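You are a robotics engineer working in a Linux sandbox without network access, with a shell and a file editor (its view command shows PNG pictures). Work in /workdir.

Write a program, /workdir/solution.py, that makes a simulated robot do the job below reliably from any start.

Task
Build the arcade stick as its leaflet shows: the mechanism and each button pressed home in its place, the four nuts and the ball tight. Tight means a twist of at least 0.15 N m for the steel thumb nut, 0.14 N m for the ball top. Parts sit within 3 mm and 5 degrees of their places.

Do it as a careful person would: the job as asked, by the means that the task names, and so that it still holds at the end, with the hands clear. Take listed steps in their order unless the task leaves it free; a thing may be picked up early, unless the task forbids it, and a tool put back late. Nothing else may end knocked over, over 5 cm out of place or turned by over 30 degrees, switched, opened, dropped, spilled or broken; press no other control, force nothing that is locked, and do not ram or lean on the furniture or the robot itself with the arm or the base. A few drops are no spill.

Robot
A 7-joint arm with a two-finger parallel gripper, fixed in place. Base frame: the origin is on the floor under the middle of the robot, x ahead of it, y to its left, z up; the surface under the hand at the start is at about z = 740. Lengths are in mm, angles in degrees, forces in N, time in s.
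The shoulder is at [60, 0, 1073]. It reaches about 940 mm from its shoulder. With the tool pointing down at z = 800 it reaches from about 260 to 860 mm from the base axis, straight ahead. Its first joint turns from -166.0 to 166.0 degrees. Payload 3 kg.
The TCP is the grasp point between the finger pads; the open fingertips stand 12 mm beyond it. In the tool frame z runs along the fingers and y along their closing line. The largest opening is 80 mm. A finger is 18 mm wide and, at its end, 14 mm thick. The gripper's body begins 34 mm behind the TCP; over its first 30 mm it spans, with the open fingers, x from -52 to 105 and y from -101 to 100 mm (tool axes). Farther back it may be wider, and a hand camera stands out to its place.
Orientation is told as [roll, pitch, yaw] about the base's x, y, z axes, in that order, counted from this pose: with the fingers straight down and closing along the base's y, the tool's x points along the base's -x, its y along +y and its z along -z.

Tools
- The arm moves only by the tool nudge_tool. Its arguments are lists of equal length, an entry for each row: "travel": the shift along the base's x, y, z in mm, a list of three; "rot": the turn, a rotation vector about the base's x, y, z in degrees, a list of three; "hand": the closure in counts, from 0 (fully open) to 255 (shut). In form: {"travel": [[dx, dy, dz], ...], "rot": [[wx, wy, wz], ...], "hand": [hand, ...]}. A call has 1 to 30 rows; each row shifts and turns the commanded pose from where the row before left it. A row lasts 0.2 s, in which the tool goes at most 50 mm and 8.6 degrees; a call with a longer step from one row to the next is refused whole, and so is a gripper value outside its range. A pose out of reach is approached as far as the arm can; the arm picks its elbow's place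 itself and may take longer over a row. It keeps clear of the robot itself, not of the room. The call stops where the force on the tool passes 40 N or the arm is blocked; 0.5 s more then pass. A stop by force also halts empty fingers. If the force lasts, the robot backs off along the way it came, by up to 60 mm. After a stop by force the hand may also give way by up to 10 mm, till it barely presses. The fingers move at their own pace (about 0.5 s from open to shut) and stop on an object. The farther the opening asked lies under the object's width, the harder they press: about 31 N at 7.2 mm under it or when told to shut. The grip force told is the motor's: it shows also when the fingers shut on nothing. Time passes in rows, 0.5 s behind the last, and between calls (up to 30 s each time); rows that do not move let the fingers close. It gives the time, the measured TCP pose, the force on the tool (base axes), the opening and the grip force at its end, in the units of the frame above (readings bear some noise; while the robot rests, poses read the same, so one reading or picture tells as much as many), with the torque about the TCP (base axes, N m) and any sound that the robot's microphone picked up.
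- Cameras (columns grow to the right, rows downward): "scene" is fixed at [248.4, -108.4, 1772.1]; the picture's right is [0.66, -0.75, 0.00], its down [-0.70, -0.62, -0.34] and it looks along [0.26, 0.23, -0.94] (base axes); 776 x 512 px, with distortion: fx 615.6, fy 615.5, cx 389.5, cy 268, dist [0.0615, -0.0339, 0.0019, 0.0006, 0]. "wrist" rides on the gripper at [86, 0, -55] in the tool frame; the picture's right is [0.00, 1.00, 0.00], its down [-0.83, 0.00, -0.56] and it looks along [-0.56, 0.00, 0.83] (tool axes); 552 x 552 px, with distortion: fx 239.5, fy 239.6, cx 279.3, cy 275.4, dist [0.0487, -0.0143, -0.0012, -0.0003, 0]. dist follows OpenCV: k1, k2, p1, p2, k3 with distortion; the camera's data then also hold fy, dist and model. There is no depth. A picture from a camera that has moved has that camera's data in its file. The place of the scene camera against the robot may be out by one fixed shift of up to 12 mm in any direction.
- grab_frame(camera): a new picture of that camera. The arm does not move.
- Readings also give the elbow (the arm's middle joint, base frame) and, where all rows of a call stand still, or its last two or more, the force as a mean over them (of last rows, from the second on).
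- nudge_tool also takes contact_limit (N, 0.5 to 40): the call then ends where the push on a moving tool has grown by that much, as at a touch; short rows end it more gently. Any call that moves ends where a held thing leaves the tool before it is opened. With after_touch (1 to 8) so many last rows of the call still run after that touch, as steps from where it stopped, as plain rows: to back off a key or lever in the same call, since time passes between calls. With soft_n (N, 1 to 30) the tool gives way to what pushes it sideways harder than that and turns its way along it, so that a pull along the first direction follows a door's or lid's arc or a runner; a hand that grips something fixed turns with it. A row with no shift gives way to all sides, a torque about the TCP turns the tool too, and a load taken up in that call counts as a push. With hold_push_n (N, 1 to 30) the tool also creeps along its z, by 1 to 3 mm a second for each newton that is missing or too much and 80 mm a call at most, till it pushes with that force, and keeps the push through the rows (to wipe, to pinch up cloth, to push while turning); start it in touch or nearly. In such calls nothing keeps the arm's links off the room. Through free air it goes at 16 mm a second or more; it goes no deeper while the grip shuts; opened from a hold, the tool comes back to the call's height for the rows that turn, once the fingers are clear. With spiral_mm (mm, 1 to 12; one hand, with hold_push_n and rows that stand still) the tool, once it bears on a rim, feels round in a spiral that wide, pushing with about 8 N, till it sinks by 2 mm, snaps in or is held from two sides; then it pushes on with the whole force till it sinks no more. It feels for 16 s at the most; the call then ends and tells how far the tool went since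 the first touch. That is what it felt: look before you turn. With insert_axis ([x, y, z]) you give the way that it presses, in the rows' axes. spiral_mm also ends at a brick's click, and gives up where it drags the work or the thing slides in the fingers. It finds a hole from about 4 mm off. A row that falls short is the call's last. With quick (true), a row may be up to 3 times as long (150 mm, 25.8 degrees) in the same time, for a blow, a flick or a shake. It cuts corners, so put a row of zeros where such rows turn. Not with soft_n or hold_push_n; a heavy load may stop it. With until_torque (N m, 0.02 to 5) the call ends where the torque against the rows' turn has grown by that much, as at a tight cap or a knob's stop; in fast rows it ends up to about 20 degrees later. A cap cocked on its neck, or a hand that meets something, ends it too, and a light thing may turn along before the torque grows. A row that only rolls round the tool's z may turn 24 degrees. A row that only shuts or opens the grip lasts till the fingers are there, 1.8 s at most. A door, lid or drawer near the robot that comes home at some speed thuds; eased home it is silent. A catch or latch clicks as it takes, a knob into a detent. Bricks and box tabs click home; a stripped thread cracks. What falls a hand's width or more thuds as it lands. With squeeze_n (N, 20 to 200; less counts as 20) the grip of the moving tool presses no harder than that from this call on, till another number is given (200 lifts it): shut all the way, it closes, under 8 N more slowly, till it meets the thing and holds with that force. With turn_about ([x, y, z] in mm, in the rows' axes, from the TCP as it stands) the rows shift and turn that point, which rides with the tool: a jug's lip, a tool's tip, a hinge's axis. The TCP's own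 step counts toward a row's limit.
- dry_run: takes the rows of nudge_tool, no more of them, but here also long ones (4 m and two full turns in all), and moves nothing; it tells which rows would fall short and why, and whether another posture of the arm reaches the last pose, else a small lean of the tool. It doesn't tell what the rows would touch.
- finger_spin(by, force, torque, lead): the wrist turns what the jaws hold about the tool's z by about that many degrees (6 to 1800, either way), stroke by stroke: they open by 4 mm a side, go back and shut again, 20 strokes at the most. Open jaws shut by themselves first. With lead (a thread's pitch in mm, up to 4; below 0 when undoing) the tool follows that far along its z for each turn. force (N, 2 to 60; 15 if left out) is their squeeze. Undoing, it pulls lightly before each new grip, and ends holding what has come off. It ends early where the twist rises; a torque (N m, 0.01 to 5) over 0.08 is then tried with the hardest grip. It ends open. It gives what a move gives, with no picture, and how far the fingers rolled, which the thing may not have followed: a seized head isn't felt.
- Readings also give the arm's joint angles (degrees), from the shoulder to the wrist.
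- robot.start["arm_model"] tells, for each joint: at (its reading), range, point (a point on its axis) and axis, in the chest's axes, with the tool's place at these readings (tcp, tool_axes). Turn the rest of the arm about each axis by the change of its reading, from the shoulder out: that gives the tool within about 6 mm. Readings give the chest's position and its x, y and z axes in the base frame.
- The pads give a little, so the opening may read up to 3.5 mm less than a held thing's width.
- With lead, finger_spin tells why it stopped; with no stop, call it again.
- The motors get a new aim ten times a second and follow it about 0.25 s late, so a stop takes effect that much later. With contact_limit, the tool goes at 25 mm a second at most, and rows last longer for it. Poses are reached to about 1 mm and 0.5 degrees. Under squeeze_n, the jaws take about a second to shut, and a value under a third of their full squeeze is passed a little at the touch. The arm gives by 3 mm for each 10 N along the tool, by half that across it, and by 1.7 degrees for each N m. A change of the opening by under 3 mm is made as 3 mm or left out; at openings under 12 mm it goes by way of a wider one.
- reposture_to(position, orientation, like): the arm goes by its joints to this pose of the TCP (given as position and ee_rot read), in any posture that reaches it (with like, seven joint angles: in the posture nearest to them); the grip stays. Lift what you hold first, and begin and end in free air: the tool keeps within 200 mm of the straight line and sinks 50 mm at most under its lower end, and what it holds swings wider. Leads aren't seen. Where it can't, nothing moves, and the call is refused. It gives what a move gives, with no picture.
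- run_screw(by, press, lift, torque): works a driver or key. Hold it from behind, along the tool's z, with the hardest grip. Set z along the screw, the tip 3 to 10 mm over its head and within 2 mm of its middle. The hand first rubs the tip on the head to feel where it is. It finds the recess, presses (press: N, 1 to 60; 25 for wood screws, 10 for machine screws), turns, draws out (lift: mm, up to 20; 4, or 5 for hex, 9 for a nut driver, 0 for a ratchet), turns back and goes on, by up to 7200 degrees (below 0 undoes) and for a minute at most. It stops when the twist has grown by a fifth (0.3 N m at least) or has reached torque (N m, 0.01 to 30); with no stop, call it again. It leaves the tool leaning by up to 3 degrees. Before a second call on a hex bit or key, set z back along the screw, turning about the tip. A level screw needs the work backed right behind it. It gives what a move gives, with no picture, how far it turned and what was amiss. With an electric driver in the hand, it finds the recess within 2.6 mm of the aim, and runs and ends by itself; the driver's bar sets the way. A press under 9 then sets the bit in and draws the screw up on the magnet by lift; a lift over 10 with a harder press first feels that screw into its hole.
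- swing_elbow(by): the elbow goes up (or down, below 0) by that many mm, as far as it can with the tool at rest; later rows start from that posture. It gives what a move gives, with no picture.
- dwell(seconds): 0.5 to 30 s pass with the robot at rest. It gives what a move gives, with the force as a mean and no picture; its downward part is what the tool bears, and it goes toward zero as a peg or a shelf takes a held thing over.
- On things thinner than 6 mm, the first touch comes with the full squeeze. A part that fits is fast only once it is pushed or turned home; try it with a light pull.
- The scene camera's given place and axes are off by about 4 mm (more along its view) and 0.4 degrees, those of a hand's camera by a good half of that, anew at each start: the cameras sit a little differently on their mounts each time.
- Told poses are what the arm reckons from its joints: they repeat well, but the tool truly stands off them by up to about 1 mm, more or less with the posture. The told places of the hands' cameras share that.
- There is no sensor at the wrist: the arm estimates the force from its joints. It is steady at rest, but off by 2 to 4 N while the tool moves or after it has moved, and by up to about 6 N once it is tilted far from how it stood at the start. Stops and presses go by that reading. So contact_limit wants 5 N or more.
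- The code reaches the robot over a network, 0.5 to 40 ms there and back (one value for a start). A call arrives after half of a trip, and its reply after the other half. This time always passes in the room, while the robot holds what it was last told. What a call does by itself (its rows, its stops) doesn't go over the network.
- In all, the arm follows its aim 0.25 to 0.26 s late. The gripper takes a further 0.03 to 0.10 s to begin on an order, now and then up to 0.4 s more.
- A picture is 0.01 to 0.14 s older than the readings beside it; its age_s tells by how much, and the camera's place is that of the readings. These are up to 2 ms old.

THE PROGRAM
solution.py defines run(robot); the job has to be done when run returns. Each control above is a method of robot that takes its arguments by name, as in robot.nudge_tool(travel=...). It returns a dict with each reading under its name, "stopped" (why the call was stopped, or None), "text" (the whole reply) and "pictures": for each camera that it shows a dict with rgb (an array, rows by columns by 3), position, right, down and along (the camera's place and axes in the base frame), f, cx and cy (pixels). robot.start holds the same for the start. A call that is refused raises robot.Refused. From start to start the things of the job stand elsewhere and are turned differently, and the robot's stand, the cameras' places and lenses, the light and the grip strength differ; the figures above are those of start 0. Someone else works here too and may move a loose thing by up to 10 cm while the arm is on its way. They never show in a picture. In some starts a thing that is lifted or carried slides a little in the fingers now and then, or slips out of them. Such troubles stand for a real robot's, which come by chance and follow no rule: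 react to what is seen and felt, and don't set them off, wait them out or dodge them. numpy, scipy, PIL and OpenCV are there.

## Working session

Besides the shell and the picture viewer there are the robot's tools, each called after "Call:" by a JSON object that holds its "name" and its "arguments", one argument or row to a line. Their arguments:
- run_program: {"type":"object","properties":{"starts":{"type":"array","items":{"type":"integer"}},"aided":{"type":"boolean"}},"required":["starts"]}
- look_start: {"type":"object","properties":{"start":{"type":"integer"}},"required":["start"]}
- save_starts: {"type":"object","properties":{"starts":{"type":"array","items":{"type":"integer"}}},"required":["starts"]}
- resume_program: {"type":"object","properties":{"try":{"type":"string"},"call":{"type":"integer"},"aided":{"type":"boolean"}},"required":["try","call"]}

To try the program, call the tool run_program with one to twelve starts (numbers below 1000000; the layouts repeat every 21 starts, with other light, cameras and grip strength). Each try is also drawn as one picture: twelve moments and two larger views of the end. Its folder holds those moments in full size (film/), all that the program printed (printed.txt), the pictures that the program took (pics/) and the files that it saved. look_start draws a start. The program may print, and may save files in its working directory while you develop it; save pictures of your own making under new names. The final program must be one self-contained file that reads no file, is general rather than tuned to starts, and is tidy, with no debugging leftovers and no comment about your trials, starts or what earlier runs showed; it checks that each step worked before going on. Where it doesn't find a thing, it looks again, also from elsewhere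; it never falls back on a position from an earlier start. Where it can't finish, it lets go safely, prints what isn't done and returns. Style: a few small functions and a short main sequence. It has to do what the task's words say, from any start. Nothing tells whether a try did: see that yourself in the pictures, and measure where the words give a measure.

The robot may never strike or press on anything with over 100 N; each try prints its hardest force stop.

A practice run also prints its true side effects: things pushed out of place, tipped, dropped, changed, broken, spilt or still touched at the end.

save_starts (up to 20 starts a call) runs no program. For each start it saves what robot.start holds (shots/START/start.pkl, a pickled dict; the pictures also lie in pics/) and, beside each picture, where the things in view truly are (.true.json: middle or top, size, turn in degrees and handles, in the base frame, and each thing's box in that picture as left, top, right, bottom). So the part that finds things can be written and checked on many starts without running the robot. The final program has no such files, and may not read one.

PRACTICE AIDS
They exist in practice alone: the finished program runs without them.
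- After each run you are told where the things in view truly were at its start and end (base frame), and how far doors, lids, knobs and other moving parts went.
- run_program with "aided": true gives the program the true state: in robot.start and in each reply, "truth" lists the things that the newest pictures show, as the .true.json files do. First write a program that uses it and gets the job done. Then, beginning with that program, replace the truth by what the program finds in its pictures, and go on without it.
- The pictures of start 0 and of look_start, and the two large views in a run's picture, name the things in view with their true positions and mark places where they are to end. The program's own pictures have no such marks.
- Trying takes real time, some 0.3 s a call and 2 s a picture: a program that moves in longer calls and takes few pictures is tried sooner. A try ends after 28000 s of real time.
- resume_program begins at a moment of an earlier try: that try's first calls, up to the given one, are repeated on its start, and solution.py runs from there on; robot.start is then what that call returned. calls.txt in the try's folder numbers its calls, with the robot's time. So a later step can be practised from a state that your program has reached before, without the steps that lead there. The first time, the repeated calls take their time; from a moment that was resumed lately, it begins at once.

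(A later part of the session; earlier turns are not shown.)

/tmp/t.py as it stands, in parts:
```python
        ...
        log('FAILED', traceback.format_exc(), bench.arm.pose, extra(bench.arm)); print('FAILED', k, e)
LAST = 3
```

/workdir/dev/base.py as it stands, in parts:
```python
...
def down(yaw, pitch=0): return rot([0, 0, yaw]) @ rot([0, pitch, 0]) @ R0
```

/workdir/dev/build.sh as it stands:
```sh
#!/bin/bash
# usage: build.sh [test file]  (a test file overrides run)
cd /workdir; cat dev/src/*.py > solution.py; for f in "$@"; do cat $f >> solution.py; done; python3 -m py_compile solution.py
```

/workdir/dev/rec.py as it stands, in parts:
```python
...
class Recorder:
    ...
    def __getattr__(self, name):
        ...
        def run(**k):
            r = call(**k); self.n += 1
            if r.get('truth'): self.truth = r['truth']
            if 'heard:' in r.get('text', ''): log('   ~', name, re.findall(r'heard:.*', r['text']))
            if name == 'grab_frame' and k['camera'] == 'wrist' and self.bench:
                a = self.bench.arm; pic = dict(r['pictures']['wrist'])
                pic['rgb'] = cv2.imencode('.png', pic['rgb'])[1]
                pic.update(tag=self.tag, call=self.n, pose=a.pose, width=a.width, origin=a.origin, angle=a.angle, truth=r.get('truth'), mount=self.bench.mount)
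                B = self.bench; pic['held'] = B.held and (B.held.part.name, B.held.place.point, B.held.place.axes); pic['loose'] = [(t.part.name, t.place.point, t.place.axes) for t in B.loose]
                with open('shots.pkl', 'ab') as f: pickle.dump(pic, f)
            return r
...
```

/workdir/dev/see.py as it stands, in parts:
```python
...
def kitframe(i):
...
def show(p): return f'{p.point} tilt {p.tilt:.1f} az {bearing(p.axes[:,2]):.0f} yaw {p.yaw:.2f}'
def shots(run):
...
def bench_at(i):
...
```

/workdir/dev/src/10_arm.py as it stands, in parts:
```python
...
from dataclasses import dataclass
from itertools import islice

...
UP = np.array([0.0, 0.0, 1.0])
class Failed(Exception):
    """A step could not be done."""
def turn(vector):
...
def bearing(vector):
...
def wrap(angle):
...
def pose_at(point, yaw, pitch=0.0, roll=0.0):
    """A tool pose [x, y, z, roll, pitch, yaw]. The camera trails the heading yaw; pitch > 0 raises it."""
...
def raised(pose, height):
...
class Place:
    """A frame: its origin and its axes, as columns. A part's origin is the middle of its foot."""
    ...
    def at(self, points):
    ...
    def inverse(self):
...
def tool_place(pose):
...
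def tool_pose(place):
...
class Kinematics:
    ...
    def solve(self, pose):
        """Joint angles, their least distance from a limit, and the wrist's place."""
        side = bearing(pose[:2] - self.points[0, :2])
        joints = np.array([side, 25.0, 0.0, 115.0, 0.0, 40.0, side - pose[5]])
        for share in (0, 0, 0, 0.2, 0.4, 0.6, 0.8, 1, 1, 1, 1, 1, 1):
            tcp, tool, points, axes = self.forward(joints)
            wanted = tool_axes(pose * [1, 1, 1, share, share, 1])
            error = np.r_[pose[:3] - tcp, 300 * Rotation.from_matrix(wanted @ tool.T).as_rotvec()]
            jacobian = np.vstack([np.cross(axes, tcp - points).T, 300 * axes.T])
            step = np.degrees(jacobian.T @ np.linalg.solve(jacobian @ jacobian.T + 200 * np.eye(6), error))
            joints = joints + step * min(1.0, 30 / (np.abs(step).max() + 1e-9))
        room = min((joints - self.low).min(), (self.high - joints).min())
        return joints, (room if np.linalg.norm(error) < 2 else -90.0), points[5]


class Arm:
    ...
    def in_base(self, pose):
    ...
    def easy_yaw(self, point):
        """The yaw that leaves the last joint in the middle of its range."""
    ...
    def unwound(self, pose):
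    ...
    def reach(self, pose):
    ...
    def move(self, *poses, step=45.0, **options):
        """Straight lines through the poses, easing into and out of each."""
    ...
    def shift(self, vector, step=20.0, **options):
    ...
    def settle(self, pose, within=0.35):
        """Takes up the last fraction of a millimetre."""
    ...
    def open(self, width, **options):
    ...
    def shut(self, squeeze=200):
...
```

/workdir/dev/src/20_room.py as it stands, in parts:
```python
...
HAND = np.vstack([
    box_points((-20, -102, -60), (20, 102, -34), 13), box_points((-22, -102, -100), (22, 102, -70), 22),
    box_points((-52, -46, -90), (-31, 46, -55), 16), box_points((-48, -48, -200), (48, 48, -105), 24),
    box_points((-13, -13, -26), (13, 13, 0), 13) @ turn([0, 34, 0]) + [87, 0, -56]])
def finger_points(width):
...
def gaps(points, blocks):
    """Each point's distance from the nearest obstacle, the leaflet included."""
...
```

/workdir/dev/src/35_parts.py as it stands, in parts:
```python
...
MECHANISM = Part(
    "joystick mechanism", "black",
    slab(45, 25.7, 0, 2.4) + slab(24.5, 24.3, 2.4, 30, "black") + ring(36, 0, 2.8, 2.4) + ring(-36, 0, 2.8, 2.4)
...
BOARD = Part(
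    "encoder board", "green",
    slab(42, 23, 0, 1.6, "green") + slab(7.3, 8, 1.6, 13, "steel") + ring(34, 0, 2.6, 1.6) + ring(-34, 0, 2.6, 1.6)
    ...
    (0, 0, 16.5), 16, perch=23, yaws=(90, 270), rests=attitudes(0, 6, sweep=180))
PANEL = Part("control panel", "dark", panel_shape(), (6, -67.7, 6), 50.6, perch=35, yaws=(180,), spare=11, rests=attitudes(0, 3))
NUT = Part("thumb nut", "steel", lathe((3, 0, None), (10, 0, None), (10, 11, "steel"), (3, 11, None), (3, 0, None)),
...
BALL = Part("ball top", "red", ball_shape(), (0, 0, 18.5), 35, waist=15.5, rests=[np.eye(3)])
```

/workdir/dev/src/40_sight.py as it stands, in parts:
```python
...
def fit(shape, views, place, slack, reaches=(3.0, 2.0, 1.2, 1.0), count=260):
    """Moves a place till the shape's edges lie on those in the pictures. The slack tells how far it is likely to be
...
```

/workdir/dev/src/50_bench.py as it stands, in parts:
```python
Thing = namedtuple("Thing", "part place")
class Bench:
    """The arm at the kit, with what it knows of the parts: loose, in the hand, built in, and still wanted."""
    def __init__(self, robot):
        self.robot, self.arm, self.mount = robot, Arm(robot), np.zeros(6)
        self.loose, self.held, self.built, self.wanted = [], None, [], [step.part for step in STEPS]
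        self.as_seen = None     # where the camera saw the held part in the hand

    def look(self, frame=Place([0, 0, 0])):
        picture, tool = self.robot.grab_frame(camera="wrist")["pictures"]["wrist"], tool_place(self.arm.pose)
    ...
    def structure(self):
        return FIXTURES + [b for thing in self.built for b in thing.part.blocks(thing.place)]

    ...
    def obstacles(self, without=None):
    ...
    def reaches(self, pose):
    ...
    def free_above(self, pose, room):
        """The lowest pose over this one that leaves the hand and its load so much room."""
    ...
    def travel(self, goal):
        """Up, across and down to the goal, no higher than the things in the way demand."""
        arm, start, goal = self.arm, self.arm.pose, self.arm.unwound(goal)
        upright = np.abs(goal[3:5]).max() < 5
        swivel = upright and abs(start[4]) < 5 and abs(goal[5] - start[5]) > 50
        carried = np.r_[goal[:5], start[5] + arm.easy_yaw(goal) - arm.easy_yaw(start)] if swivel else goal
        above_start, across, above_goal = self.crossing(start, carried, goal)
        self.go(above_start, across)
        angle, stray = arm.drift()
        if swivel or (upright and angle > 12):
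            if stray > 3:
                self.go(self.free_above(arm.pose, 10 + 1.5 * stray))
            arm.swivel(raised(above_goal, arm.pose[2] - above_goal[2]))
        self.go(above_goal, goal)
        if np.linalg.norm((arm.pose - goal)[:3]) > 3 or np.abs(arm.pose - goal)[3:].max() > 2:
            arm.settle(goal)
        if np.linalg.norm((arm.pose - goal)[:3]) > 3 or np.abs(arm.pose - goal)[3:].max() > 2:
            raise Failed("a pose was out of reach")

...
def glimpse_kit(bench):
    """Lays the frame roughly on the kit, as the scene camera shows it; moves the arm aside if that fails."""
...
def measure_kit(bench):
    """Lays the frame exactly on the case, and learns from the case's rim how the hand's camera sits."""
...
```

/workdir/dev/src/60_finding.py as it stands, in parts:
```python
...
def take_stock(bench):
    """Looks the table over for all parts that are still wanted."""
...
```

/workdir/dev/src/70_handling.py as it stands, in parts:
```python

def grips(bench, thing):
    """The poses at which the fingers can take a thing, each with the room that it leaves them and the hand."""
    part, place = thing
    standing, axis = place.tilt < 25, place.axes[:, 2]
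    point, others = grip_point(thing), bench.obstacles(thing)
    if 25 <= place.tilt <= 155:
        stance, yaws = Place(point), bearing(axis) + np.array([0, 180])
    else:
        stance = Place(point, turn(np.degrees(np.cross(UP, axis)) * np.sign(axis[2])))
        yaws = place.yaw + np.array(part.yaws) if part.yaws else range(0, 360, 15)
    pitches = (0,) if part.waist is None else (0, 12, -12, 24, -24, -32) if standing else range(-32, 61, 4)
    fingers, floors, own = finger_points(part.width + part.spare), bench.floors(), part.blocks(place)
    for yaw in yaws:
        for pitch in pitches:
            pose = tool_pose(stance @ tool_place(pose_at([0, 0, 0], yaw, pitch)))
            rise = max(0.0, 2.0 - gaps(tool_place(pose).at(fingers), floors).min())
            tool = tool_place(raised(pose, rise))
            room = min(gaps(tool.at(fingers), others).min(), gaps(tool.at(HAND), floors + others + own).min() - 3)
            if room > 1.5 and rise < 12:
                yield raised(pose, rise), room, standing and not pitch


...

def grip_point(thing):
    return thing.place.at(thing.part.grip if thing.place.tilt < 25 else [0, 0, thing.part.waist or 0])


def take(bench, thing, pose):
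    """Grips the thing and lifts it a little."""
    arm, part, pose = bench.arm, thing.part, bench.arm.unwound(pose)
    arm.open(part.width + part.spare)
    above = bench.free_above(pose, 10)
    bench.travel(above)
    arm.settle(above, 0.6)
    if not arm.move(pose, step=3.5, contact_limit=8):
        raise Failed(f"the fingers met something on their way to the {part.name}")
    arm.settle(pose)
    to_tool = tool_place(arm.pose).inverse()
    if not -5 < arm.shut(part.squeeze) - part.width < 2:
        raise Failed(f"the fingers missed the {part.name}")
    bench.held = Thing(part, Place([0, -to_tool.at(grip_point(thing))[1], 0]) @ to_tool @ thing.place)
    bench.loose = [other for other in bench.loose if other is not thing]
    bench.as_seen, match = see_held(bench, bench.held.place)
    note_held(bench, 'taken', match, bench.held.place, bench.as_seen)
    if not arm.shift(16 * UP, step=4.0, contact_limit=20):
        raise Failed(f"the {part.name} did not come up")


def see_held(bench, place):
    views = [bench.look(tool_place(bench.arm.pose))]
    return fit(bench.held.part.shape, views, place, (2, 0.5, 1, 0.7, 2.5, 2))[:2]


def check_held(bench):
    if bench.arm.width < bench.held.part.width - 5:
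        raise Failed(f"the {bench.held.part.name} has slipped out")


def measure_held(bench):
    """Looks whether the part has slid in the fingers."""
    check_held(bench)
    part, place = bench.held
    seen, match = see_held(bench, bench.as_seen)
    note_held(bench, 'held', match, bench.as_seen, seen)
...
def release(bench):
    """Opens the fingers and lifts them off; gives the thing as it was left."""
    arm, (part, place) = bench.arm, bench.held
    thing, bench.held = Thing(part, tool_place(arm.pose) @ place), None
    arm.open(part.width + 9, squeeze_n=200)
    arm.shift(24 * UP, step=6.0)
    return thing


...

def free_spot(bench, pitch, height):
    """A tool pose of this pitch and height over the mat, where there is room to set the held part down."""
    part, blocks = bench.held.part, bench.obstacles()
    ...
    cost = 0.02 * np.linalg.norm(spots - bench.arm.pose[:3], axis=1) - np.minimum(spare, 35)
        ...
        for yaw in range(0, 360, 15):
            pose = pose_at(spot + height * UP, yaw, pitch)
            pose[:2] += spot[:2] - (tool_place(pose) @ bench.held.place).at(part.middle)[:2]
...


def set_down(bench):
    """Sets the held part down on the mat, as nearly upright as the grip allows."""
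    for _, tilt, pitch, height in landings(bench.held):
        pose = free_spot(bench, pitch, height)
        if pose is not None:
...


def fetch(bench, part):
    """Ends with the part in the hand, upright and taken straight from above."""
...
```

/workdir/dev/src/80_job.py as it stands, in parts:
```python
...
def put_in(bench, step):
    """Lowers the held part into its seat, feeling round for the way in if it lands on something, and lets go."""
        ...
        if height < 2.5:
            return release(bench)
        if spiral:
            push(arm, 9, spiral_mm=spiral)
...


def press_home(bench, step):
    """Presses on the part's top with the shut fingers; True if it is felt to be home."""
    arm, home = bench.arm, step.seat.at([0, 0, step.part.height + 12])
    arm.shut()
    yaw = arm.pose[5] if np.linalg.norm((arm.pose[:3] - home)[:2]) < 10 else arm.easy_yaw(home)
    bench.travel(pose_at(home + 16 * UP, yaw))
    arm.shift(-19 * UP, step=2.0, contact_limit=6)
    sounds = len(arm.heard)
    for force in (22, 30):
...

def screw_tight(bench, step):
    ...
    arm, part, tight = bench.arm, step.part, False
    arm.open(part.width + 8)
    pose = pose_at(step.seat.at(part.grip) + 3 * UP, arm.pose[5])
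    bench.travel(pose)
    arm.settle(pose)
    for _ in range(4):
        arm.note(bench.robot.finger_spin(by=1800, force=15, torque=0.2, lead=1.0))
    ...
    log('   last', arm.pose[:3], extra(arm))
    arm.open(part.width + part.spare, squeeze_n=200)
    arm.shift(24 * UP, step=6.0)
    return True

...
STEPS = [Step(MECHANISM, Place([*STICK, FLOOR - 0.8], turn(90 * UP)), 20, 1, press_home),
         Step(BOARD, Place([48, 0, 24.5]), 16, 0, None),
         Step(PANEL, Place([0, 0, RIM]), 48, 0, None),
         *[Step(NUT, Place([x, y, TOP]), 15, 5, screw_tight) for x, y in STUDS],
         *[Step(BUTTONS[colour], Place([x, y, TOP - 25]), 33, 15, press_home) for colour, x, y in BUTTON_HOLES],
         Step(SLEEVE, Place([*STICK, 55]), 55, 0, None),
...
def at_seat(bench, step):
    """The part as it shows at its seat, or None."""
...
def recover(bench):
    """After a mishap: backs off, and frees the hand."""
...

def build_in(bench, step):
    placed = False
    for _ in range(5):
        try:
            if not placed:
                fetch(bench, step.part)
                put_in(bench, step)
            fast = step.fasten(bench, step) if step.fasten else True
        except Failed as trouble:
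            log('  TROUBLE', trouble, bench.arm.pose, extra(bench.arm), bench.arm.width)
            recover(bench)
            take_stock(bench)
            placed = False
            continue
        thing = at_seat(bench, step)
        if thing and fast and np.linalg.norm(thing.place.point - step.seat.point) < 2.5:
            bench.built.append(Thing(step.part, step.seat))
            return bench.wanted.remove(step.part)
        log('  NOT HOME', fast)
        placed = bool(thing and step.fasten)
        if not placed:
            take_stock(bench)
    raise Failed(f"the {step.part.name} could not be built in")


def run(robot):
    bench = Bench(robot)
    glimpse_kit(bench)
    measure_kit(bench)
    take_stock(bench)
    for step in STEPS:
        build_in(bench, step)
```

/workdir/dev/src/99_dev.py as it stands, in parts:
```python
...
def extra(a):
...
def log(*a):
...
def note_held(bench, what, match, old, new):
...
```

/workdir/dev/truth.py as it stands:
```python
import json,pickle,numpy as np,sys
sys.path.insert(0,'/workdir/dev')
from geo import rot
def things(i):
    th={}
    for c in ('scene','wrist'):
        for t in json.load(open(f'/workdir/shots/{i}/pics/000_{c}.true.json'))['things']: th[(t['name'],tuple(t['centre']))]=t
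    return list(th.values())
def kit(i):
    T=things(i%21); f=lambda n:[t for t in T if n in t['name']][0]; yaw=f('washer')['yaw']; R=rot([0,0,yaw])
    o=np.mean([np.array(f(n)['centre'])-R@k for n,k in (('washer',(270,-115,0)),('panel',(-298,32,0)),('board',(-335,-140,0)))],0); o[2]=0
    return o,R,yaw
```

```bash
cd /workdir; python3 - <<'E'
exec(open('dev/see.py').read())
S=shots('022_start16')
for s in S[-8:]:
    p=[t for t in (s['truth'] or []) if 'panel' in t['name']]
    print(s['call'],s['tag'],s['pose'],[ (t['centre'],t.get('tilt')) for t in p])
for r in ('022_start20','022_start3'):
    S=shots(r); last={}
    for s in S:
        for t in s['truth'] or []:
            if t['name'] in('control panel','encoder board','joystick mechanism'):
                c=np.round(t['centre']).tolist()
                if t['name'] in last and np.linalg.norm(np.subtract(c,last[t['name']]))>3 and (t['name']!='joystick mechanism' or s['call']>120): print(r,s['call'],t['name'],last[t['name']],c,s['pose'])
                last[t['name']]=c
E
cat dev/exp.py
```

```text
66 0 [-200.23 -150.23  122.3     0.2    -0.1   211.37] [([176.0, 696.0, 777.0], 0)]
68 0 [-200.37 -150.23  122.3    -0.2    -0.2    31.37] [([176.0, 696.0, 777.0], 0)]
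78 0 [-209.58 -190.08   32.      0.    -24.     76.27] [([176.0, 697.0, 777.0], 0)]
82 0 [-199.23 -149.25   82.      0.16   71.2   225.3 ] [([176.0, 697.0, 777.0], 0)]
94 0 [-200.01 -149.6   115.7    -0.1    -0.1   211.87] [([176.0, 697.0, 777.0], 0)]
98 0 [-199.73 -150.87  115.6     0.1     0.3    31.27] [([176.0, 697.0, 777.0], 0)]
105 0 [-201.29 -152.42   73.      0.1    -0.3   135.97] [([176.0, 697.0, 777.0], 0)]
109 0 [-70.09  -2.97 101.1    0.2    0.3   90.07] [([176.0, 697.0, 777.0], 0)]
022_start20 136 control panel [176.0, 838.0, 777.0] [163.0, 852.0, 777.0] [-68.96  -3.68 171.8    0.     0.    19.41]
022_start20 136 joystick mechanism [312.0, 652.0, 822.0] [278.0, 681.0, 801.0] [-68.96  -3.68 171.8    0.     0.    19.41]
022_start3 120 encoder board [28.0, 743.0, 769.0] [29.0, 743.0, 772.0] [-377.59 -123.41  114.1     0.1    -0.2    44.34]
022_start3 123 encoder board [29.0, 743.0, 772.0] [59.0, 781.0, 764.0] [-377.31 -124.68  113.     -0.1     0.    224.34]
022_start3 126 joystick mechanism [9.0, 784.0, 811.0] [124.0, 775.0, 928.0] [-289.98  -48.97  229.7     0.     -0.2   215.94]
022_start3 131 joystick mechanism [124.0, 774.0, 929.0] [343.0, 583.0, 930.0] [  0.66 -30.02 231.     0.2    0.3   13.94]
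022_start3 135 joystick mechanism [343.0, 584.0, 930.0] [598.0, 372.0, 929.0] [329.99  -0.58 230.6   -0.3   -0.1  167.34]
022_start3 140 joystick mechanism [598.0, 371.0, 929.0] [123.0, 774.0, 929.0] [-290.69  -50.1   231.     -0.1     0.1    36.04]
022_start3 145 joystick mechanism [123.0, 775.0, 929.0] [343.0, 583.0, 929.0] [  0.73 -29.95 230.3    0.    -0.2  194.74]
022_start3 149 joystick mechanism [343.0, 583.0, 929.0] [598.0, 371.0, 929.0] [330.13   0.55 230.4    0.4   -0.4  -13.25]
022_start3 154 joystick mechanism [598.0, 372.0, 928.0] [123.0, 774.0, 929.0] [-289.91  -50.59  230.9     0.1     0.2   215.84]
022_start3 159 joystick mechanism [124.0, 774.0, 929.0] [344.0, 583.0, 928.0] [  0.45 -30.37 229.8    0.3    0.1   14.64]
022_start3 163 joystick mechanism [342.0, 583.0, 928.0] [598.0, 372.0, 928.0] [330.27   0.84 230.1    0.1    0.2  167.34]
022_start3 177 joystick mechanism [598.0, 371.0, 929.0] [540.0, 634.0, 806.0] [-289.13  -50.24  229.7     0.      0.5    35.64]


import pickle
SHOTS = []
def st(a, tag=''):
    r = a.reply; extra = [l for l in r['text'].split('\n') if l.split(':')[0] not in ('t','position','ee_rot','contact_force','moment','width','finger_force','joint angles','elbow','chest position','chest axes','stops so far') and not l.startswith('joints allow')]
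    print(tag, *a.pose.round(1), 'F', *r['contact_force'], 'w', r['width'], *[e[:60] for e in extra if 'mean' not in e])
def shot(a, tag='', cam='wrist'):
    rep = a.robot.grab_frame(camera=cam); pic = dict(rep['pictures'][cam]); pic.update(tag=tag, pose=a.pose, width=a.width, origin=a.origin, angle=a.angle, truth=rep.get('truth')); SHOTS.append(pic)
    pickle.dump(SHOTS, open('shots.pkl', 'wb')); return pic
def tr(a, name):
    rep = a.robot.grab_frame(camera='wrist')
    out = [(((np.array(t['centre']) - a.origin) @ a.frame).round(0).tolist(), t['yaw'] - a.angle, t['tilt']) for t in rep['truth'] if name in t['name']]
    print('  truth', name, out); return out
def kit0(robot):
    a = Arm(robot); a.origin = np.array([585., 170, 740]); a.angle = -90.0
    if robot.start['width'] < 79: a.hand = 255 if robot.start['finger_force'] > 5 else int(255 * (1 - robot.start['width'] / 80))
    return a
def over(a, pose, h=150):
    pose = a.unwound(pose); p = a.pose.copy(); p[2] = max(p[2], h); q = pose.copy(); q[2] = max(q[2], h)
    a.move(p, q, pose); a.settle(pose); return pose
```

```bash
cd /workdir; cat > /tmp/e1.py <<'E'
def run(robot):
    class R:
        def __init__(s): s.start, s.Refused = robot.start, robot.Refused
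        def __getattr__(s, n):
            def f(**k):
                r = getattr(robot, n)(**k); g = robot.grab_frame(camera='scene')
                print(n, r['t'], r['position'], r['width'], r['contact_force'], r['stopped'], [(t['centre'], t['tilt']) for t in g['truth'] if 'panel' in t['name'] or 'mech' in t['name']])
                return r
            return f
    b = Bench(R()); a = b.arm; a.origin, a.angle = np.array([364.7, 462.8, 740.]), -44.77; a.hand = 198
    a.shift([0,0,0])
    press_home(b, STEPS[0])
    a.shift([0,0,40])
E
dev/build.sh /tmp/e1.py
```

```text
(no output)
```

Call:
{"name": "resume_program", "arguments": {
  "try": "022_start16",
  "call": 116,
  "aided": true
}}

```text
start 16: the program ran to its end; ended at 208 s after 18 calls; force stops 0; side effects: as joystick is still touched; picture: runs/023_start16/film.png
truly, at the start (base frame, mm): encoder board middle [28.0, 601.0, 769.0], turned -45.0 degrees; control panel middle [176.0, 696.0, 777.0], turned -45.0 degrees; shaft sleeve middle [754.0, 201.0, 746.0], turned 45.0 degrees; dust washer middle [474.0, 191.0, 764.0], turned -45.0 degrees; joystick mechanism middle [121.0, 434.0, 764.0], turned 34.0 degrees; ball top middle [413.0, 269.0, 767.0], turned -72.0 degrees; steel thumb nut middle [203.0, 433.0, 756.0], turned 95.0 degrees; steel thumb nut middle [242.0, 380.0, 756.0], turned -45.0 degrees; steel thumb nut middle [281.0, 341.0, 756.0], turned -45.0 degrees; steel thumb nut middle [321.0, 301.0, 756.0], turned -45.0 degrees; arcade button middle [588.0, 228.0, 770.0], turned -45.0 degrees; arcade button middle [633.0, 378.0, 768.0], turned -100.0 degrees; arcade button middle [680.0, 230.0, 770.0], turned -45.0 degrees; arcade button middle [542.0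, 274.0, 770.0], turned -45.0 degrees; arcade button middle [589.0, 320.0, 770.0], turned -45.0 degrees; arcade button middle [460.0, 103.0, 768.0], turned -168.0 degrees
truly, at the end (base frame, mm): encoder board middle [28.0, 601.0, 769.0], turned -45.0 degrees; control panel middle [176.0, 697.0, 777.0], turned -45.0 degrees; shaft sleeve middle [754.0, 201.0, 746.0], turned 45.0 degrees; dust washer middle [474.0, 191.0, 764.0], turned -45.0 degrees; joystick mechanism middle [307.0, 514.0, 852.0], turned 133.0 degrees; ball top middle [413.0, 269.0, 767.0], turned -72.0 degrees; steel thumb nut middle [203.0, 433.0, 756.0], turned 95.0 degrees; steel thumb nut middle [242.0, 380.0, 756.0], turned -45.0 degrees; steel thumb nut middle [281.0, 341.0, 756.0], turned -45.0 degrees; steel thumb nut middle [321.0, 301.0, 756.0], turned -45.0 degrees; arcade button middle [588.0, 228.0, 770.0], turned -45.0 degrees; arcade button middle [633.0, 378.0, 768.0], turned -100.0 degrees; arcade button middle [680.0, 230.0, 770.0], turned -45.0 degrees; arcade button middle [542.0, 274.0, 770.0], turned -45.0 degrees; arcade button middle [589.0, 320.0, 770.0], turned -45.0 degrees; arcade button middle [460.0, 103.0, 768.0], turned -168.0 degrees
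nudge_tool 196.2 [311.2, 509.4, 823.0] 17.9 [-0.8, 1.9, 0.2] None [([176.0, 697.0, 777.0], 0), ([312.0, 510.0, 802.0], 0)]
nudge_tool 197.1 [311.3, 509.4, 823.1] 8.7 [-0.6, 1.9, 0.2] None [([176.0, 697.0, 777.0], 0), ([311.0, 510.0, 802.0], 0)]
nudge_tool 198.2 [311.8, 509.7, 867.9] 8.7 [2.1, 0.9, -1.6] None [([176.0, 697.0, 777.0], 0), ([311.0, 510.0, 847.0], 2)]
nudge_tool 199.2 [312.9, 509.5, 870.7] 8.7 [2.0, 1.1, -3.2] None [([176.0, 697.0, 777.0], 0), ([313.0, 510.0, 850.0], 2)]
nudge_tool 201.7 [312.6, 509.1, 852.1] 8.7 [-1.2, 0.0, -3.2] None [([176.0, 697.0, 777.0], 0), ([312.0, 509.0, 831.0], 2)]
nudge_tool 203.8 [313.2, 510.1, 822.7] 8.7 [-3.5, -4.6, 19.8] None [([176.0, 697.0, 777.0], 0), ([313.0, 511.0, 802.0], 1)]
nudge_tool 206.0 [311.9, 509.3, 821.1] 8.7 [-9.1, -9.2, 26.4] None [([176.0, 697.0, 777.0], 0), ([312.0, 510.0, 801.0], 0)]
nudge_tool 207.3 [313.0, 507.3, 826.8] 8.7 [0.5, -0.3, -17.2] None [([176.0, 697.0, 777.0], 0), ([313.0, 509.0, 807.0], 2)]
nudge_tool 208.2 [311.1, 509.4, 872.7] 13.2 [-2.0, 0.6, -16.7] None [([176.0, 697.0, 777.0], 0), ([307.0, 514.0, 852.0], 16)]
```

```bash
cd /workdir; cat > /tmp/e1.py <<'E'
def run(robot):
    def tell(r):
        g = robot.grab_frame(camera='scene')
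        print(r['t'], r['position'], r['width'], r['contact_force'], r['stopped'], [(t['centre'], t['tilt']) for t in g['truth'] if 'panel' in t['name'] or 'mech' in t['name']])
    tell(robot.start)
    tell(robot.nudge_tool(travel=[[0,0,6]]*4, rot=[[0,0,0]]*4, hand=[255]*4))
    for i in range(4):
        tell(robot.nudge_tool(travel=[[0,0,14]], rot=[[0,0,0]], hand=[255]))
E
dev/build.sh /tmp/e1.py
```

```text
(no output)
```

Call:
{"name": "resume_program", "arguments": {
  "try": "022_start16",
  "call": 123,
  "aided": true
}}

```text
start 16: the program ran to its end; ended at 211 s after 11 calls; force stops 1, the hardest at 40 N; side effects: none; picture: runs/024_start16/film.png
truly, at the start (base frame, mm): encoder board middle [28.0, 601.0, 769.0], turned -45.0 degrees; control panel middle [176.0, 696.0, 777.0], turned -45.0 degrees; shaft sleeve middle [754.0, 201.0, 746.0], turned 45.0 degrees; dust washer middle [474.0, 191.0, 764.0], turned -45.0 degrees; joystick mechanism middle [121.0, 434.0, 764.0], turned 34.0 degrees; ball top middle [413.0, 269.0, 767.0], turned -72.0 degrees; steel thumb nut middle [203.0, 433.0, 756.0], turned 95.0 degrees; steel thumb nut middle [242.0, 380.0, 756.0], turned -45.0 degrees; steel thumb nut middle [281.0, 341.0, 756.0], turned -45.0 degrees; steel thumb nut middle [321.0, 301.0, 756.0], turned -45.0 degrees; arcade button middle [588.0, 228.0, 770.0], turned -45.0 degrees; arcade button middle [633.0, 378.0, 768.0], turned -100.0 degrees; arcade button middle [680.0, 230.0, 770.0], turned -45.0 degrees; arcade button middle [542.0, 274.0, 770.0], turned -45.0 degrees; arcade button middle [589.0, 320.0, 770.0], turned -45.0 degrees; arcade button middle [460.0, 103.0, 768.0], turned -168.0 degrees
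truly, at the end (base frame, mm): encoder board middle [28.0, 601.0, 769.0], turned -45.0 degrees; control panel middle [176.0, 697.0, 777.0], turned -45.0 degrees; shaft sleeve middle [754.0, 201.0, 746.0], turned 45.0 degrees; dust washer middle [474.0, 191.0, 764.0], turned -45.0 degrees; joystick mechanism middle [296.0, 522.0, 801.0], turned 135.0 degrees; ball top middle [413.0, 269.0, 767.0], turned -72.0 degrees; steel thumb nut middle [203.0, 434.0, 756.0], turned 95.0 degrees; steel thumb nut middle [242.0, 380.0, 756.0], turned -45.0 degrees; steel thumb nut middle [281.0, 341.0, 756.0], turned -45.0 degrees; steel thumb nut middle [321.0, 301.0, 756.0], turned -45.0 degrees; arcade button middle [588.0, 228.0, 770.0], turned -45.0 degrees; arcade button middle [633.0, 378.0, 768.0], turned -100.0 degrees; arcade button middle [680.0, 230.0, 770.0], turned -45.0 degrees; arcade button middle [542.0, 274.0, 770.0], turned -45.0 degrees; arcade button middle [589.0, 320.0, 770.0], turned -45.0 degrees; arcade button middle [460.0, 103.0, 768.0], turned -168.0 degrees
206.0 [312.5, 509.9, 841.6] 8.4 [-5.9, -13.0, 28.9] None [([176.0, 697.0, 777.0], 0), ([312.0, 510.0, 801.0], 0)]
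207.4 [311.8, 507.8, 844.7] 8.4 [0.4, -1.0, -15.7] None [([176.0, 697.0, 777.0], 0), ([311.0, 508.0, 804.0], 1)]
208.1 [312.0, 507.8, 858.0] 8.4 [1.4, -1.8, -16.3] None [([176.0, 697.0, 777.0], 0), ([310.0, 510.0, 817.0], 5)]
208.8 [311.8, 508.1, 876.7] 8.7 [2.1, -0.5, -16.7] None [([176.0, 697.0, 777.0], 0), ([307.0, 512.0, 834.0], 10)]
209.7 [311.8, 509.8, 883.9] 4.8 [1.3, 2.4, -12.3] stopped in row 1: the force on the tool passed its limit at 40 N (the readings are from after the stop); the commanded pose is now the measured one [([176.0, 697.0, 777.0], 0), ([306.0, 515.0, 833.0], 10)]
210.7 [312.1, 510.1, 896.9] 0.0 [-0.8, 1.3, -0.3] stopped in row 1: the held thing left the tool; the commanded pose is now the measured one [([176.0, 697.0, 777.0], 0), ([296.0, 522.0, 801.0], 0)]
```

```bash
cd /workdir
python3 - <<'E'
import re
def sub(f, a, b):
    s=open(f).read(); assert s.count(a)==1, (f,a,s.count(a)); open(f,'w').write(s.replace(a,b))
f='dev/src/50_bench.py'
sub(f,'''        self.as_seen = None     # where the camera saw the held part in the hand
''','''        self.as_seen = None     # where the camera saw the held part in the hand
        self.placed = []        # the part that was let go at its seat, till it is known to be home
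''')
sub(f,'for thing in self.built for b in','for thing in self.built + self.placed for b in')
sub(f,'swivel = upright and abs(start[4]) < 5 and','swivel = upright and np.abs(start[3:5]).max() < 5 and')
f='dev/src/70_handling.py'
s=open(f).read()
i,j=s.index('def grips('),s.index('def see_held(')
s=s[:i]+'''def grip_point(thing):
    return thing.place.at(thing.part.grip if thing.place.tilt < 25 else [0, 0, thing.part.waist or 0])


def stances(thing):
    """The tool's places, round the grip point, at which the fingers close squarely on a thing."""
    part, place = thing
    axis = place.axes[:, 2]
    pitches = (0,) if part.waist is None else (0, 12, -12, 24, -24, -32) if place.tilt < 25 else range(-32, 61, 4)
    if 25 <= place.tilt <= 155:
        turns, yaws = [roll * axis for roll in (0, -8, 8, -16, 16)], bearing(axis) + np.array([0, 180])
    else:
        turns = [np.degrees(np.cross(UP, axis)) * np.sign(axis[2])]
        yaws = place.yaw + np.array(part.yaws) if part.yaws else range(0, 360, 15)
    for vector, yaw, pitch in product(turns, yaws, pitches):
        yield Place(grip_point(thing), turn(vector)) @ tool_place(pose_at([0, 0, 0], yaw, pitch)), place.tilt < 25 and not pitch


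def grips(bench, thing):
    """The poses at which the fingers can take a thing, each with the room that it leaves them and the hand."""
    part, floors, others = thing.part, bench.floors(), bench.obstacles(thing)
    fingers, blocks = finger_points(part.width + part.spare), floors + others + part.blocks(thing.place)
    for tool, straight in stances(thing):
        rise = max(0.0, 2.0 - gaps(tool.at(fingers), floors).min())
        tool = Place(rise * UP) @ tool
        room = min(gaps(tool.at(fingers), others).min(), gaps(tool.at(HAND), blocks).min() - 3)
        if room > 1.5 and rise < 12:
            yield tool_pose(tool), room, straight


def landings(held):
    """The ways to set the held part down on level ground at the origin: cost, the part's tilt, the tool's pose.
    Upright is best; an upturned part gets there by way of its side."""
    part, place = held
    lean = np.degrees(np.arctan2(-place.axes[0, 2], -place.axes[2, 2]))
    options, fingers = [], finger_points(part.width + 8)
    for tilt, cost in ((0, 0), (part.lying, 60), (part.lying + 12, 70), (part.lying + 24, 80), (180, 130)):
        for pitch in {wrap(tilt - lean), wrap(-tilt - lean)}:
            tool = tool_place(pose_at([0, 0, 0], 0, pitch))
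            if part.yaws and 0 < tilt < 180:
                axes = (tool @ place).axes
                tool = Place([0, 0, 0], turn(((bearing(axes[2]) + 45) % 90 - 45) * axes[:, 2])) @ tool
            height = -(tool @ place).at(part.body)[:, 2].min()
            hand = min(tool.at(fingers)[:, 2].min() - 1, tool.at(HAND)[:, 2].min() - 5) + height
            if -45 < pitch < 88 and hand > -12:
                options.append((cost + 5 * max(0, -hand) - 0.3 * min(hand, 10), tilt,
                                raised(tool_pose(tool), height + max(0, -hand))))
    return sorted(options, key=lambda option: option[0])


def choose_grip(bench, thing):
    """The best pose for taking the thing, and whether it can go straight to its seat from there."""
    options = []
    for pose, room, straight in grips(bench, thing):
        held = Thing(thing.part, tool_place(pose).inverse() @ thing.place)
        cost = -100 if straight else min([option[0] for option in landings(held)] + [np.inf])
        twist = abs(wrap(pose[5] - bench.arm.easy_yaw(pose)))
        options.append((cost - 0.5 * min(room, 12) + np.abs([*pose[3:5], twist]) @ [0.3, 0.03, 0.01], pose, straight))
    for cost, pose, straight in sorted(options, key=lambda option: option[0]):
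        if cost < np.inf and bench.reaches(pose) and bench.reaches(raised(pose, 70)):
            return pose, straight
    raise Failed(f"there is no way to take the {thing.part.name}")


def poise(bench, part, pose):
    """Opens the fingers for a part and brings them over the pose."""
    bench.arm.open(part.width + part.spare, squeeze_n=200)
    above = bench.free_above(pose, 10)
    bench.travel(above)
    bench.arm.settle(bench.arm.unwound(above), 0.6)


def close_in(bench, pose):
    """Lowers the open fingers round a part."""
    arm, pose = bench.arm, bench.arm.unwound(pose)
    if not arm.move(pose, step=3.5, contact_limit=8):
        raise Failed("the fingers met something on their way down")
    arm.settle(pose)


def take(bench, thing, pose):
    """Grips the thing, if it is still there, and lifts it a little."""
    arm, part = bench.arm, thing.part
    poise(bench, part, pose)
    seen, match, _ = fit(part.shape, [bench.look()], thing.place, (2, 2, 0, 0, 0, 2))
    log('   poised', round(match, 2), seen.at(part.middle) - thing.place.at(part.middle))
    if match < 0.3:
        raise Failed(f"the {part.name} is no longer there")
    close_in(bench, pose)
    to_tool = tool_place(arm.pose).inverse()
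    if not -5 < arm.shut(part.squeeze) - part.width < 2:
        raise Failed(f"the fingers missed the {part.name}")
    bench.held = Thing(part, Place([0, -to_tool.at(grip_point(thing))[1], 0]) @ to_tool @ thing.place)
    bench.loose = [other for other in bench.loose if other is not thing]
    bench.as_seen, match = see_held(bench, bench.held.place)
    note_held(bench, 'taken', match, bench.held.place, bench.as_seen)
    if not arm.shift(16 * UP, step=4.0, contact_limit=20):
        raise Failed(f"the {part.name} did not come up")


'''+s[j:]
open(f,'w').write(s)
sub(f,'''    """Opens the fingers and lifts them off; gives the thing as it was left."""
    arm, (part, place) = bench.arm, bench.held
    thing, bench.held = Thing(part, tool_place(arm.pose) @ place), None
    arm.open(part.width + 9, squeeze_n=200)
    arm.shift(24 * UP, step=6.0)
''','''    """Opens the fingers and lifts them clear; gives the thing as it was left."""
    arm, (part, place) = bench.arm, bench.held
    thing, bench.held = Thing(part, tool_place(arm.pose) @ place), None
    arm.open(part.width + 9, squeeze_n=200)
    arm.shift((thing.place.at(part.body)[:, 2].max() + 22 - arm.pose[2]) * UP, step=6.0)
''')
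sub(f,'''def free_spot(bench, pitch, height):
    """A tool pose of this pitch and height over the mat, where there is room to set the held part down."""''','''def free_spot(bench, landing):
    """The landing pose, shifted and turned to where the mat has room for the held part."""''')
sub(f,'pose = pose_at(spot + height * UP, yaw, pitch)','pose = landing + [*spot, 0, 0, yaw]')
sub(f,'''    for _, tilt, pitch, height in landings(bench.held):
        pose = free_spot(bench, pitch, height)''','''    for _, tilt, landing in landings(bench.held):
        pose = free_spot(bench, landing)''')
sub('dev/src/10_arm.py','import islice','import islice, product')
f='dev/src/80_job.py'
sub(f,'''            return release(bench)
''','''            return bench.placed.append(release(bench))
''')
sub(f,'''    arm.shut()
    yaw = arm.pose[5] if np.linalg.norm((arm.pose[:3] - home)[:2]) < 10 else arm.easy_yaw(home)
    bench.travel(pose_at(home + 16 * UP, yaw))
    arm.shift(-19 * UP, step=2.0, contact_limit=6)
''','''    arm.shut()
    yaw = arm.pose[5] if np.linalg.norm((arm.pose[:3] - home)[:2]) < 10 else arm.easy_yaw(home)
    bench.travel(bench.free_above(pose_at(home, yaw), 5))
    arm.shift((home[2] - 3 - arm.pose[2]) * UP, step=2.0, contact_limit=6)
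''')
sub(f,'''    arm.open(part.width + 8)
    pose = pose_at(step.seat.at(part.grip) + 3 * UP, arm.pose[5])
    bench.travel(pose)
    arm.settle(pose)
''','''    pose = pose_at(step.seat.at(part.grip) + 3 * UP, arm.pose[5])
    poise(bench, part, pose)
    close_in(bench, pose)
''')
sub(f,'''    arm.open(part.width + part.spare, squeeze_n=200)
    arm.shift(24 * UP, step=6.0)
    return True''','''    arm.open(part.width + part.spare, squeeze_n=200)
    arm.shift((part.height - part.grip[2] + 22) * UP, step=6.0)
    return True''')
s=open(f).read()
i=s.index('def build_in(')
s=s[:i]+'''def build_in(bench, step):
    for _ in range(4):
        try:
            if not bench.placed:
                fetch(bench, step.part)
                put_in(bench, step)
            fast = step.fasten(bench, step) if step.fasten else True
        except Failed as trouble:
            log('  TROUBLE', trouble, bench.arm.pose, extra(bench.arm), bench.arm.width)
            recover(bench)
            fast = False
        thing = at_seat(bench, step) if bench.placed else None
        bench.placed = [thing] if thing and step.fasten else []
        if thing and fast and np.linalg.norm(thing.place.point - step.seat.point) < 2.5:
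            bench.placed = []
            bench.built.append(Thing(step.part, step.seat))
            return bench.wanted.remove(step.part)
        log('  NOT HOME', fast)
        if not bench.placed:
            take_stock(bench)
    raise Failed(f"the {step.part.name} could not be built in")


def run(robot):
    bench = Bench(robot)
    glimpse_kit(bench)
    measure_kit(bench)
    take_stock(bench)
    for step in STEPS:
        build_in(bench, step)
'''
open(f,'w').write(s)
sub('dev/rec.py','''            if r.get('truth'): self.truth = r['truth']
''','''            if r.get('truth'): self.truth = r['truth']
            if self.bench and 'position' in r:
                a = self.bench.arm; opts = {n: v for n, v in k.items() if n not in ('travel', 'rot', 'hand', 'like', 'position', 'orientation')}
                with open('calls.log', 'a') as f: print(self.n, r['t'], name[:5], len(k.get('travel', [])), opts or '', (np.array(r['position']) - a.origin) @ a.frame, r['ee_rot'], 'w', r['width'], 'F', np.array(r['contact_force']) @ a.frame, 'M', r['moment'], (r['stopped'] or '')[:90], file=f)
''')
E
sed -i 's/^LAST = 3/LAST = 18/' /tmp/t.py; cp /tmp/t.py dev/t.py
cat > /tmp/g.py <<'E'
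exec(open('dev/see.py').read())
b=bench_at(6); S=shots('022_start6'); s=S[-7]
P={p.name:p for p in b.wanted}
b.loose=[Thing(P[n],Place(p,a)) for n,p,a in s['loose']]
for t in b.loose:
    t0=time.time()
    try: pose,st=choose_grip(b,t)
    except Failed as e: print(t.part.name,show(t.place),e); continue
    print(t.part.name,t.place.point,round(t.place.tilt),pose,st,round(time.time()-t0,1))
    if not st:
        b.held=Thing(t.part,tool_place(pose).inverse()@t.place); L=landings(b.held); print('   ',[(round(c),tl,p) for c,tl,p in L])
        keep=b.loose; b.loose=[o for o in keep if o is not t]; print('   ',free_spot(b,L[0][2]),round(time.time()-t0,1)); b.loose=keep
E
python3 /tmp/g.py
```

```text
control panel [-298.15   32.46   34.94] 0 [-292.14  -35.23   41.09    0.12   -0.   -180.  ] True 0.0
thumb nut [  27.95 -145.26   11.64] 1 [  28.03 -145.45   26.64    0.11   -0.77  105.  ] True 0.2
dust washer [ 269.95 -115.97   23.54] 0 [ 269.96 -115.96   32.54    0.1     0.05  105.  ] True 0.0
thumb nut [  83.95 -145.38   11.45] 1 [  84.04 -145.54   26.45    0.35   -0.59   90.  ] True 0.2
thumb nut [ -27.86 -145.18   11.61] 1 [ -27.88 -145.41   26.61   -0.29   -0.83  105.  ] True 0.2
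thumb nut [ -84.13 -145.18   10.7 ] tilt 0.6 az -45 yaw 0.00 there is no way to take the thumb nut
shaft sleeve [ 252.79 -183.37   11.16] 1 [ 253.   -182.64   49.16    0.59    0.99  104.99] True 0.2
ball top [359.2  155.4    0.07] tilt 0.0 az 146 yaw 0.09 there is no way to take the ball top
white button [374.34 -34.43  22.29] 83 [386.94 -55.81  29.37   0.   -28.   120.51] False 0.4
    [(-3, 0, array([ 0.  ,  0.  , 25.49,  0.  , 54.94,  0.  ])), (60, 84, array([  0.  ,   0.  ,  17.15,   0.  , -29.06,   0.  ]))]
    [ 157.19 -152.81   36.19    0.     54.94  225.  ] 0.4
red button [259.92  56.92  12.61] 0 [260.02  56.91  46.61   0.15  -0.1  120.  ] True 0.2
white button [310.83 -83.63  22.26] 86 [ 315.77  -59.18   31.83   -7.98  -23.96 -100.85] False 0.3
    [(0, 0, array([ 0.  ,  0.  , 25.55,  0.  , 61.94,  0.  ])), (58, 84, array([  0.  ,   0.  ,  20.97,   0.  , -22.06,   0.  ])), (69, 96, array([  0.  ,   0.  ,  21.2 ,   0.  , -34.06,   0.  ]))]
    [ 153.79 -154.68   36.25    0.     61.94  225.  ] 0.4
encoder board [-334.92 -140.81   24.02] 0 [-334.97 -140.95   40.52   -0.17   -0.46   90.18] True 0.0
blue button [387.66  57.05  12.5 ] 1 [388.16  56.85  46.5    0.55  -0.7  120.  ] True 0.2
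green button [260.25  -8.67  12.96] 1 [260.03  -8.42  46.96  -0.1    0.55 120.  ] True 0.2
red button [323.96  -8.98  12.68] 0 [324.24  -8.93  46.68   0.45  -0.17 120.  ] True 0.2
joystick mechanism [-195.2  -146.13   37.86] 94 [-138.48 -149.67   34.95   15.95   36.18   -4.85] False 0.3
    [(59, 95, array([ 0.  ,  0.  , 23.36, 15.43, 36.75, -1.38])), (109, 107, array([ 0.  ,  0.  , 24.18, 14.8 , 49.16, -4.63]))]
    [-199.99 -190.66   34.06   15.43   36.75  268.62] 0.3
yellow button [-40.85 117.72  10.98] 2 [-40.79 118.83  44.96   0.1    1.86  90.  ] True 0.2
yellow button [ 342.47 -173.78   10.89] 1 [ 342.66 -174.24   44.89    0.11   -0.83  105.  ] True 0.2
```

```bash
cd /workdir; cat > /tmp/g.py <<'E'
exec(open('dev/see.py').read())
b=bench_at(6); S=shots('022_start6'); s=S[-7]
P={p.name:p for p in b.wanted}
b.loose=[Thing(P[n],Place(p,a)) for n,p,a in s['loose']]
t=[t for t in b.loose if t.part is BALL][0]; b.loose=[t]
for pose,room,st in grips(b,t):
    r=b.arm.reach(b.arm.unwound(pose))[0]
    if r>-80:
        held=Thing(t.part,tool_place(pose).inverse()@t.place)
        print(pose,round(room),round(r),round(b.arm.reach(b.arm.unwound(raised(pose,70)))[0]),b.reaches(pose),[(round(c),tl) for c,tl,p in landings(held)])
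print(b.arm.easy_yaw(t.place.point))
E
python3 /tmp/g.py
```

```text
[359.19 155.4   27.31  -0.03 -24.02  15.  ] 16 -9 -25 False [(-3, 0)]
[359.19 155.4   27.63  -0.03 -32.02  15.  ] 3 10 -32 True [(-3, 0), (73, 90.0)]
[359.19 155.4   18.57  -0.03 -11.98  90.  ] 7 -7 12 False [(-1, 0)]
[ 359.19  155.4    27.31    0.03   24.02 -165.  ] 11 -8 -25 False [(-3, 0)]
[359.19 155.4   18.57   0.03  11.98 -90.  ] 7 -7 10 False [(-1, 0)]
[359.19 155.4   18.57   0.03  23.98 -90.  ] 11 -38 5 False [(-1, 0)]
[359.19 155.4   18.57   0.02  23.97 -75.  ] 11 -34 -14 False [(-1, 0)]
[359.19 155.4   19.16   0.01  23.97 -60.  ] 11 0 -33 False [(-1, 0)]
116.02045773016636
```

```bash
cd /workdir; cat > /tmp/g.py <<'E'
exec(open('dev/see.py').read())
b=bench_at(6); K=b.arm.kinematics; print(K.low,K.high)
for p in ([359.19,155.4,27.31,0,-24,15],[359.19,155.4,27.31,0,-32,15],[359.19,155.4,18.57,0,-12,90],[359.19,155.4,18.57,0,-24,75],[359.19,155.4,18.57,0,24,-105],[359.19,155.4,18.57,0,0,90]):
    for h in (0,70):
        q=b.arm.in_base(b.arm.unwound(raised(np.array(p),h))); j,r,w=K.solve(q); print(q,j,round(r))
E
python3 /tmp/g.py
```

```text
[-164.  -99. -164.   33. -164.  -33. -209.] [164.  99. 164. 174. 164. 179. 119.]
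[798.66 389.9  767.31   0.   -24.   -30.  ] [ 34.83  87.36 -12.64  24.25 -10.65  58.59  70.18] -9
[798.66 389.9  837.31   0.   -24.   -30.  ] [ 33.09  90.61 -10.74   7.95 -11.37  71.03  66.96] -25
[798.66 389.9  767.31   0.   -32.   -30.  ] [ 39.67  78.81 -17.3   43.02 -17.11  47.35  78.52] 10
[798.66 389.9  837.31   0.   -32.   -30.  ] [ 33.68  95.86 -15.01   0.63 -15.14  70.71  70.44] -32
[798.66 389.9  758.57   0.   -12.    45.  ] [ 26.57  86.33   2.21  25.64   1.89  56.63 -19.38] -7
[798.66 389.9  828.57   0.   -12.    45.  ] [ 26.29  70.22   1.99  44.95   2.31  53.46 -19.4 ] 12
[798.66 389.9  758.57   0.   -24.    30.  ] [ 27.7  107.01   0.57  -6.39   0.61  55.41  -2.81] -39
[798.66 389.9  828.57   0.   -24.    30.  ] [27.23 61.3   0.79 66.54  0.72 28.18 -3.09] 34
[798.66 389.9  758.57   0.    24.   210.  ] [  27.7   107.      0.57   -6.38    0.61   55.4  -182.81] -39
[798.66 389.9  828.57   0.    24.   210.  ] [  27.23   61.3     0.79   66.54    0.72   28.19 -183.09] 26
[798.66 389.9  758.57   0.     0.    45.  ] [ 27.84  87.9   -0.07  18.98   0.08  72.62 -17.17] -90
[798.66 389.9  828.57   0.     0.    45.  ] [ 27.84  85.36  -0.06  13.86   0.07  80.31 -17.17] -90
```

```bash
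cd /workdir; python3 - <<'E'
def sub(f, a, b):
    s=open(f).read(); assert s.count(a)==1, (f,a,s.count(a)); open(f,'w').write(s.replace(a,b))
f='dev/src/10_arm.py'
sub(f,'''            joints = joints + step * min(1.0, 30 / (np.abs(step).max() + 1e-9))
''','''            joints = joints + step * min(1.0, 30 / (np.abs(step).max() + 1e-9))
            joints[3] = max(joints[3], self.low[3] + (20 if share < 1 else 0))
''')
sub(f,'(0, 0, 0, 0.2, 0.4, 0.6, 0.8, 1, 1, 1, 1, 1, 1)','(0, 0, 0, 0.2, 0.4, 0.6, 0.8, 1, 1, 1, 1, 1, 1, 1)')
E
python3 /tmp/g.py
cat > /tmp/h.py <<'E'
exec(open('dev/see.py').read())
import json
for i in range(21):
    T=TR.things(i); b=bench_at(i); k=kitframe(i); out=[]
    for t in T:
        if t['name'].startswith(('ball','shaft','arcade','start')):
            c=k.inverse().at(t['centre']); r=np.hypot(t['centre'][0]-60,t['centre'][1])
            if r>770 or r<330: out.append((t['name'][:6],round(r),t['tilt']))
    print(i,k.point[:2],round(k.yaw),out)
E
cat dev/truth.py; python3 /tmp/h.py
```

```text
[-164.  -99. -164.   33. -164.  -33. -209.] [164.  99. 164. 174. 164. 179. 119.]
[798.66 389.9  767.31   0.   -24.   -30.  ] [ 35.87  83.47 -13.43  33.   -10.22  55.24  70.65] -90
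[798.66 389.9  837.31   0.   -24.   -30.  ] [ 37.09  70.47 -12.4   45.36 -12.05  54.37  70.17] 12
[798.66 389.9  767.31   0.   -32.   -30.  ] [ 40.45  79.02 -19.07  43.12 -14.94  47.13  77.85] 10
[798.66 389.9  837.31   0.   -32.   -30.  ] [ 41.36  68.32 -17.74  52.47 -17.13  48.03  76.75] 19
[798.66 389.9  758.57   0.   -12.    45.  ] [ 26.43  83.37   2.36  33.     1.79  54.16 -19.43] -90
[798.66 389.9  828.57   0.   -12.    45.  ] [ 26.21  70.22   2.17  44.96   2.11  53.45 -19.34] 12
[798.66 389.9  758.57   0.   -24.    30.  ] [27.23 70.73  0.86 59.91  0.62 25.39 -3.15] 27
[798.66 389.9  828.57   0.   -24.    30.  ] [27.22 61.3   0.8  66.54  0.71 28.18 -3.08] 34
[798.66 389.9  758.57   0.    24.   210.  ] [  27.23   70.73    0.86   59.9     0.62   25.4  -183.15] 26
[798.66 389.9  828.57   0.    24.   210.  ] [  27.23   61.3     0.8    66.54    0.7    28.19 -183.08] 26
[798.66 389.9  758.57   0.     0.    45.  ] [ 27.84  85.67  -0.04  33.     0.05  75.17 -17.17] -90
[798.66 389.9  828.57   0.     0.    45.  ] [ 27.83  91.68  -0.05  33.     0.05  86.16 -17.16] -90
import json,pickle,numpy as np,sys
sys.path.insert(0,'/workdir/dev')
from geo import rot
def things(i):
    th={}
    for c in ('scene','wrist'):
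        for t in json.load(open(f'/workdir/shots/{i}/pics/000_{c}.true.json'))['things']: th[(t['name'],tuple(t['centre']))]=t
    return list(th.values())
def kit(i):
    T=things(i%21); f=lambda n:[t for t in T if n in t['name']][0]; yaw=f('washer')['yaw']; R=rot([0,0,yaw])
    o=np.mean([np.array(f(n)['centre'])-R@k for n,k in (('washer',(270,-115,0)),('panel',(-298,32,0)),('board',(-335,-140,0)))],0); o[2]=0
    return o,R,yaw
0 [585. 170.] -90 [('shaft ', 318, 0)]
1 [328.79 569.34] -45 []
2 [635. 220.] -90 []
3 [364.12 604.34] -45 [('ball t', 815, 180)]
4 [470.12 569.34] -45 [('arcade', 846, 0), ('arcade', 800, 0)]
5 [399.45 498.34] -45 []
6 [434.79 534.  ] -45 [('ball t', 836, 8), ('arcade', 775, 0)]
7 [399.45 498.34] -45 []
8 [328.79 569.34] -45 []
9 [364.12 534.  ] -45 []
10 [685. 120.] -90 []
11 [399.45 569.34] -45 [('shaft ', 797, 0), ('arcade', 862, 180)]
12 [399.45 498.34] -45 [('arcade', 784, 0)]
13 [585. 170.] -90 []
14 [399.45 569.34] -45 []
15 [585. 220.] -90 []
16 [364.12 463.  ] -45 []
17 [434.79 534.  ] -45 [('arcade', 795, 0)]
18 [364.12 604.34] -45 []
19 [585. 170.] -90 []
20 [364.12 604.34] -45 [('shaft ', 789, 0)]
```

```bash
cd /workdir; dev/build.sh dev/rec.py /tmp/t.py
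```

```text
(no output)
```

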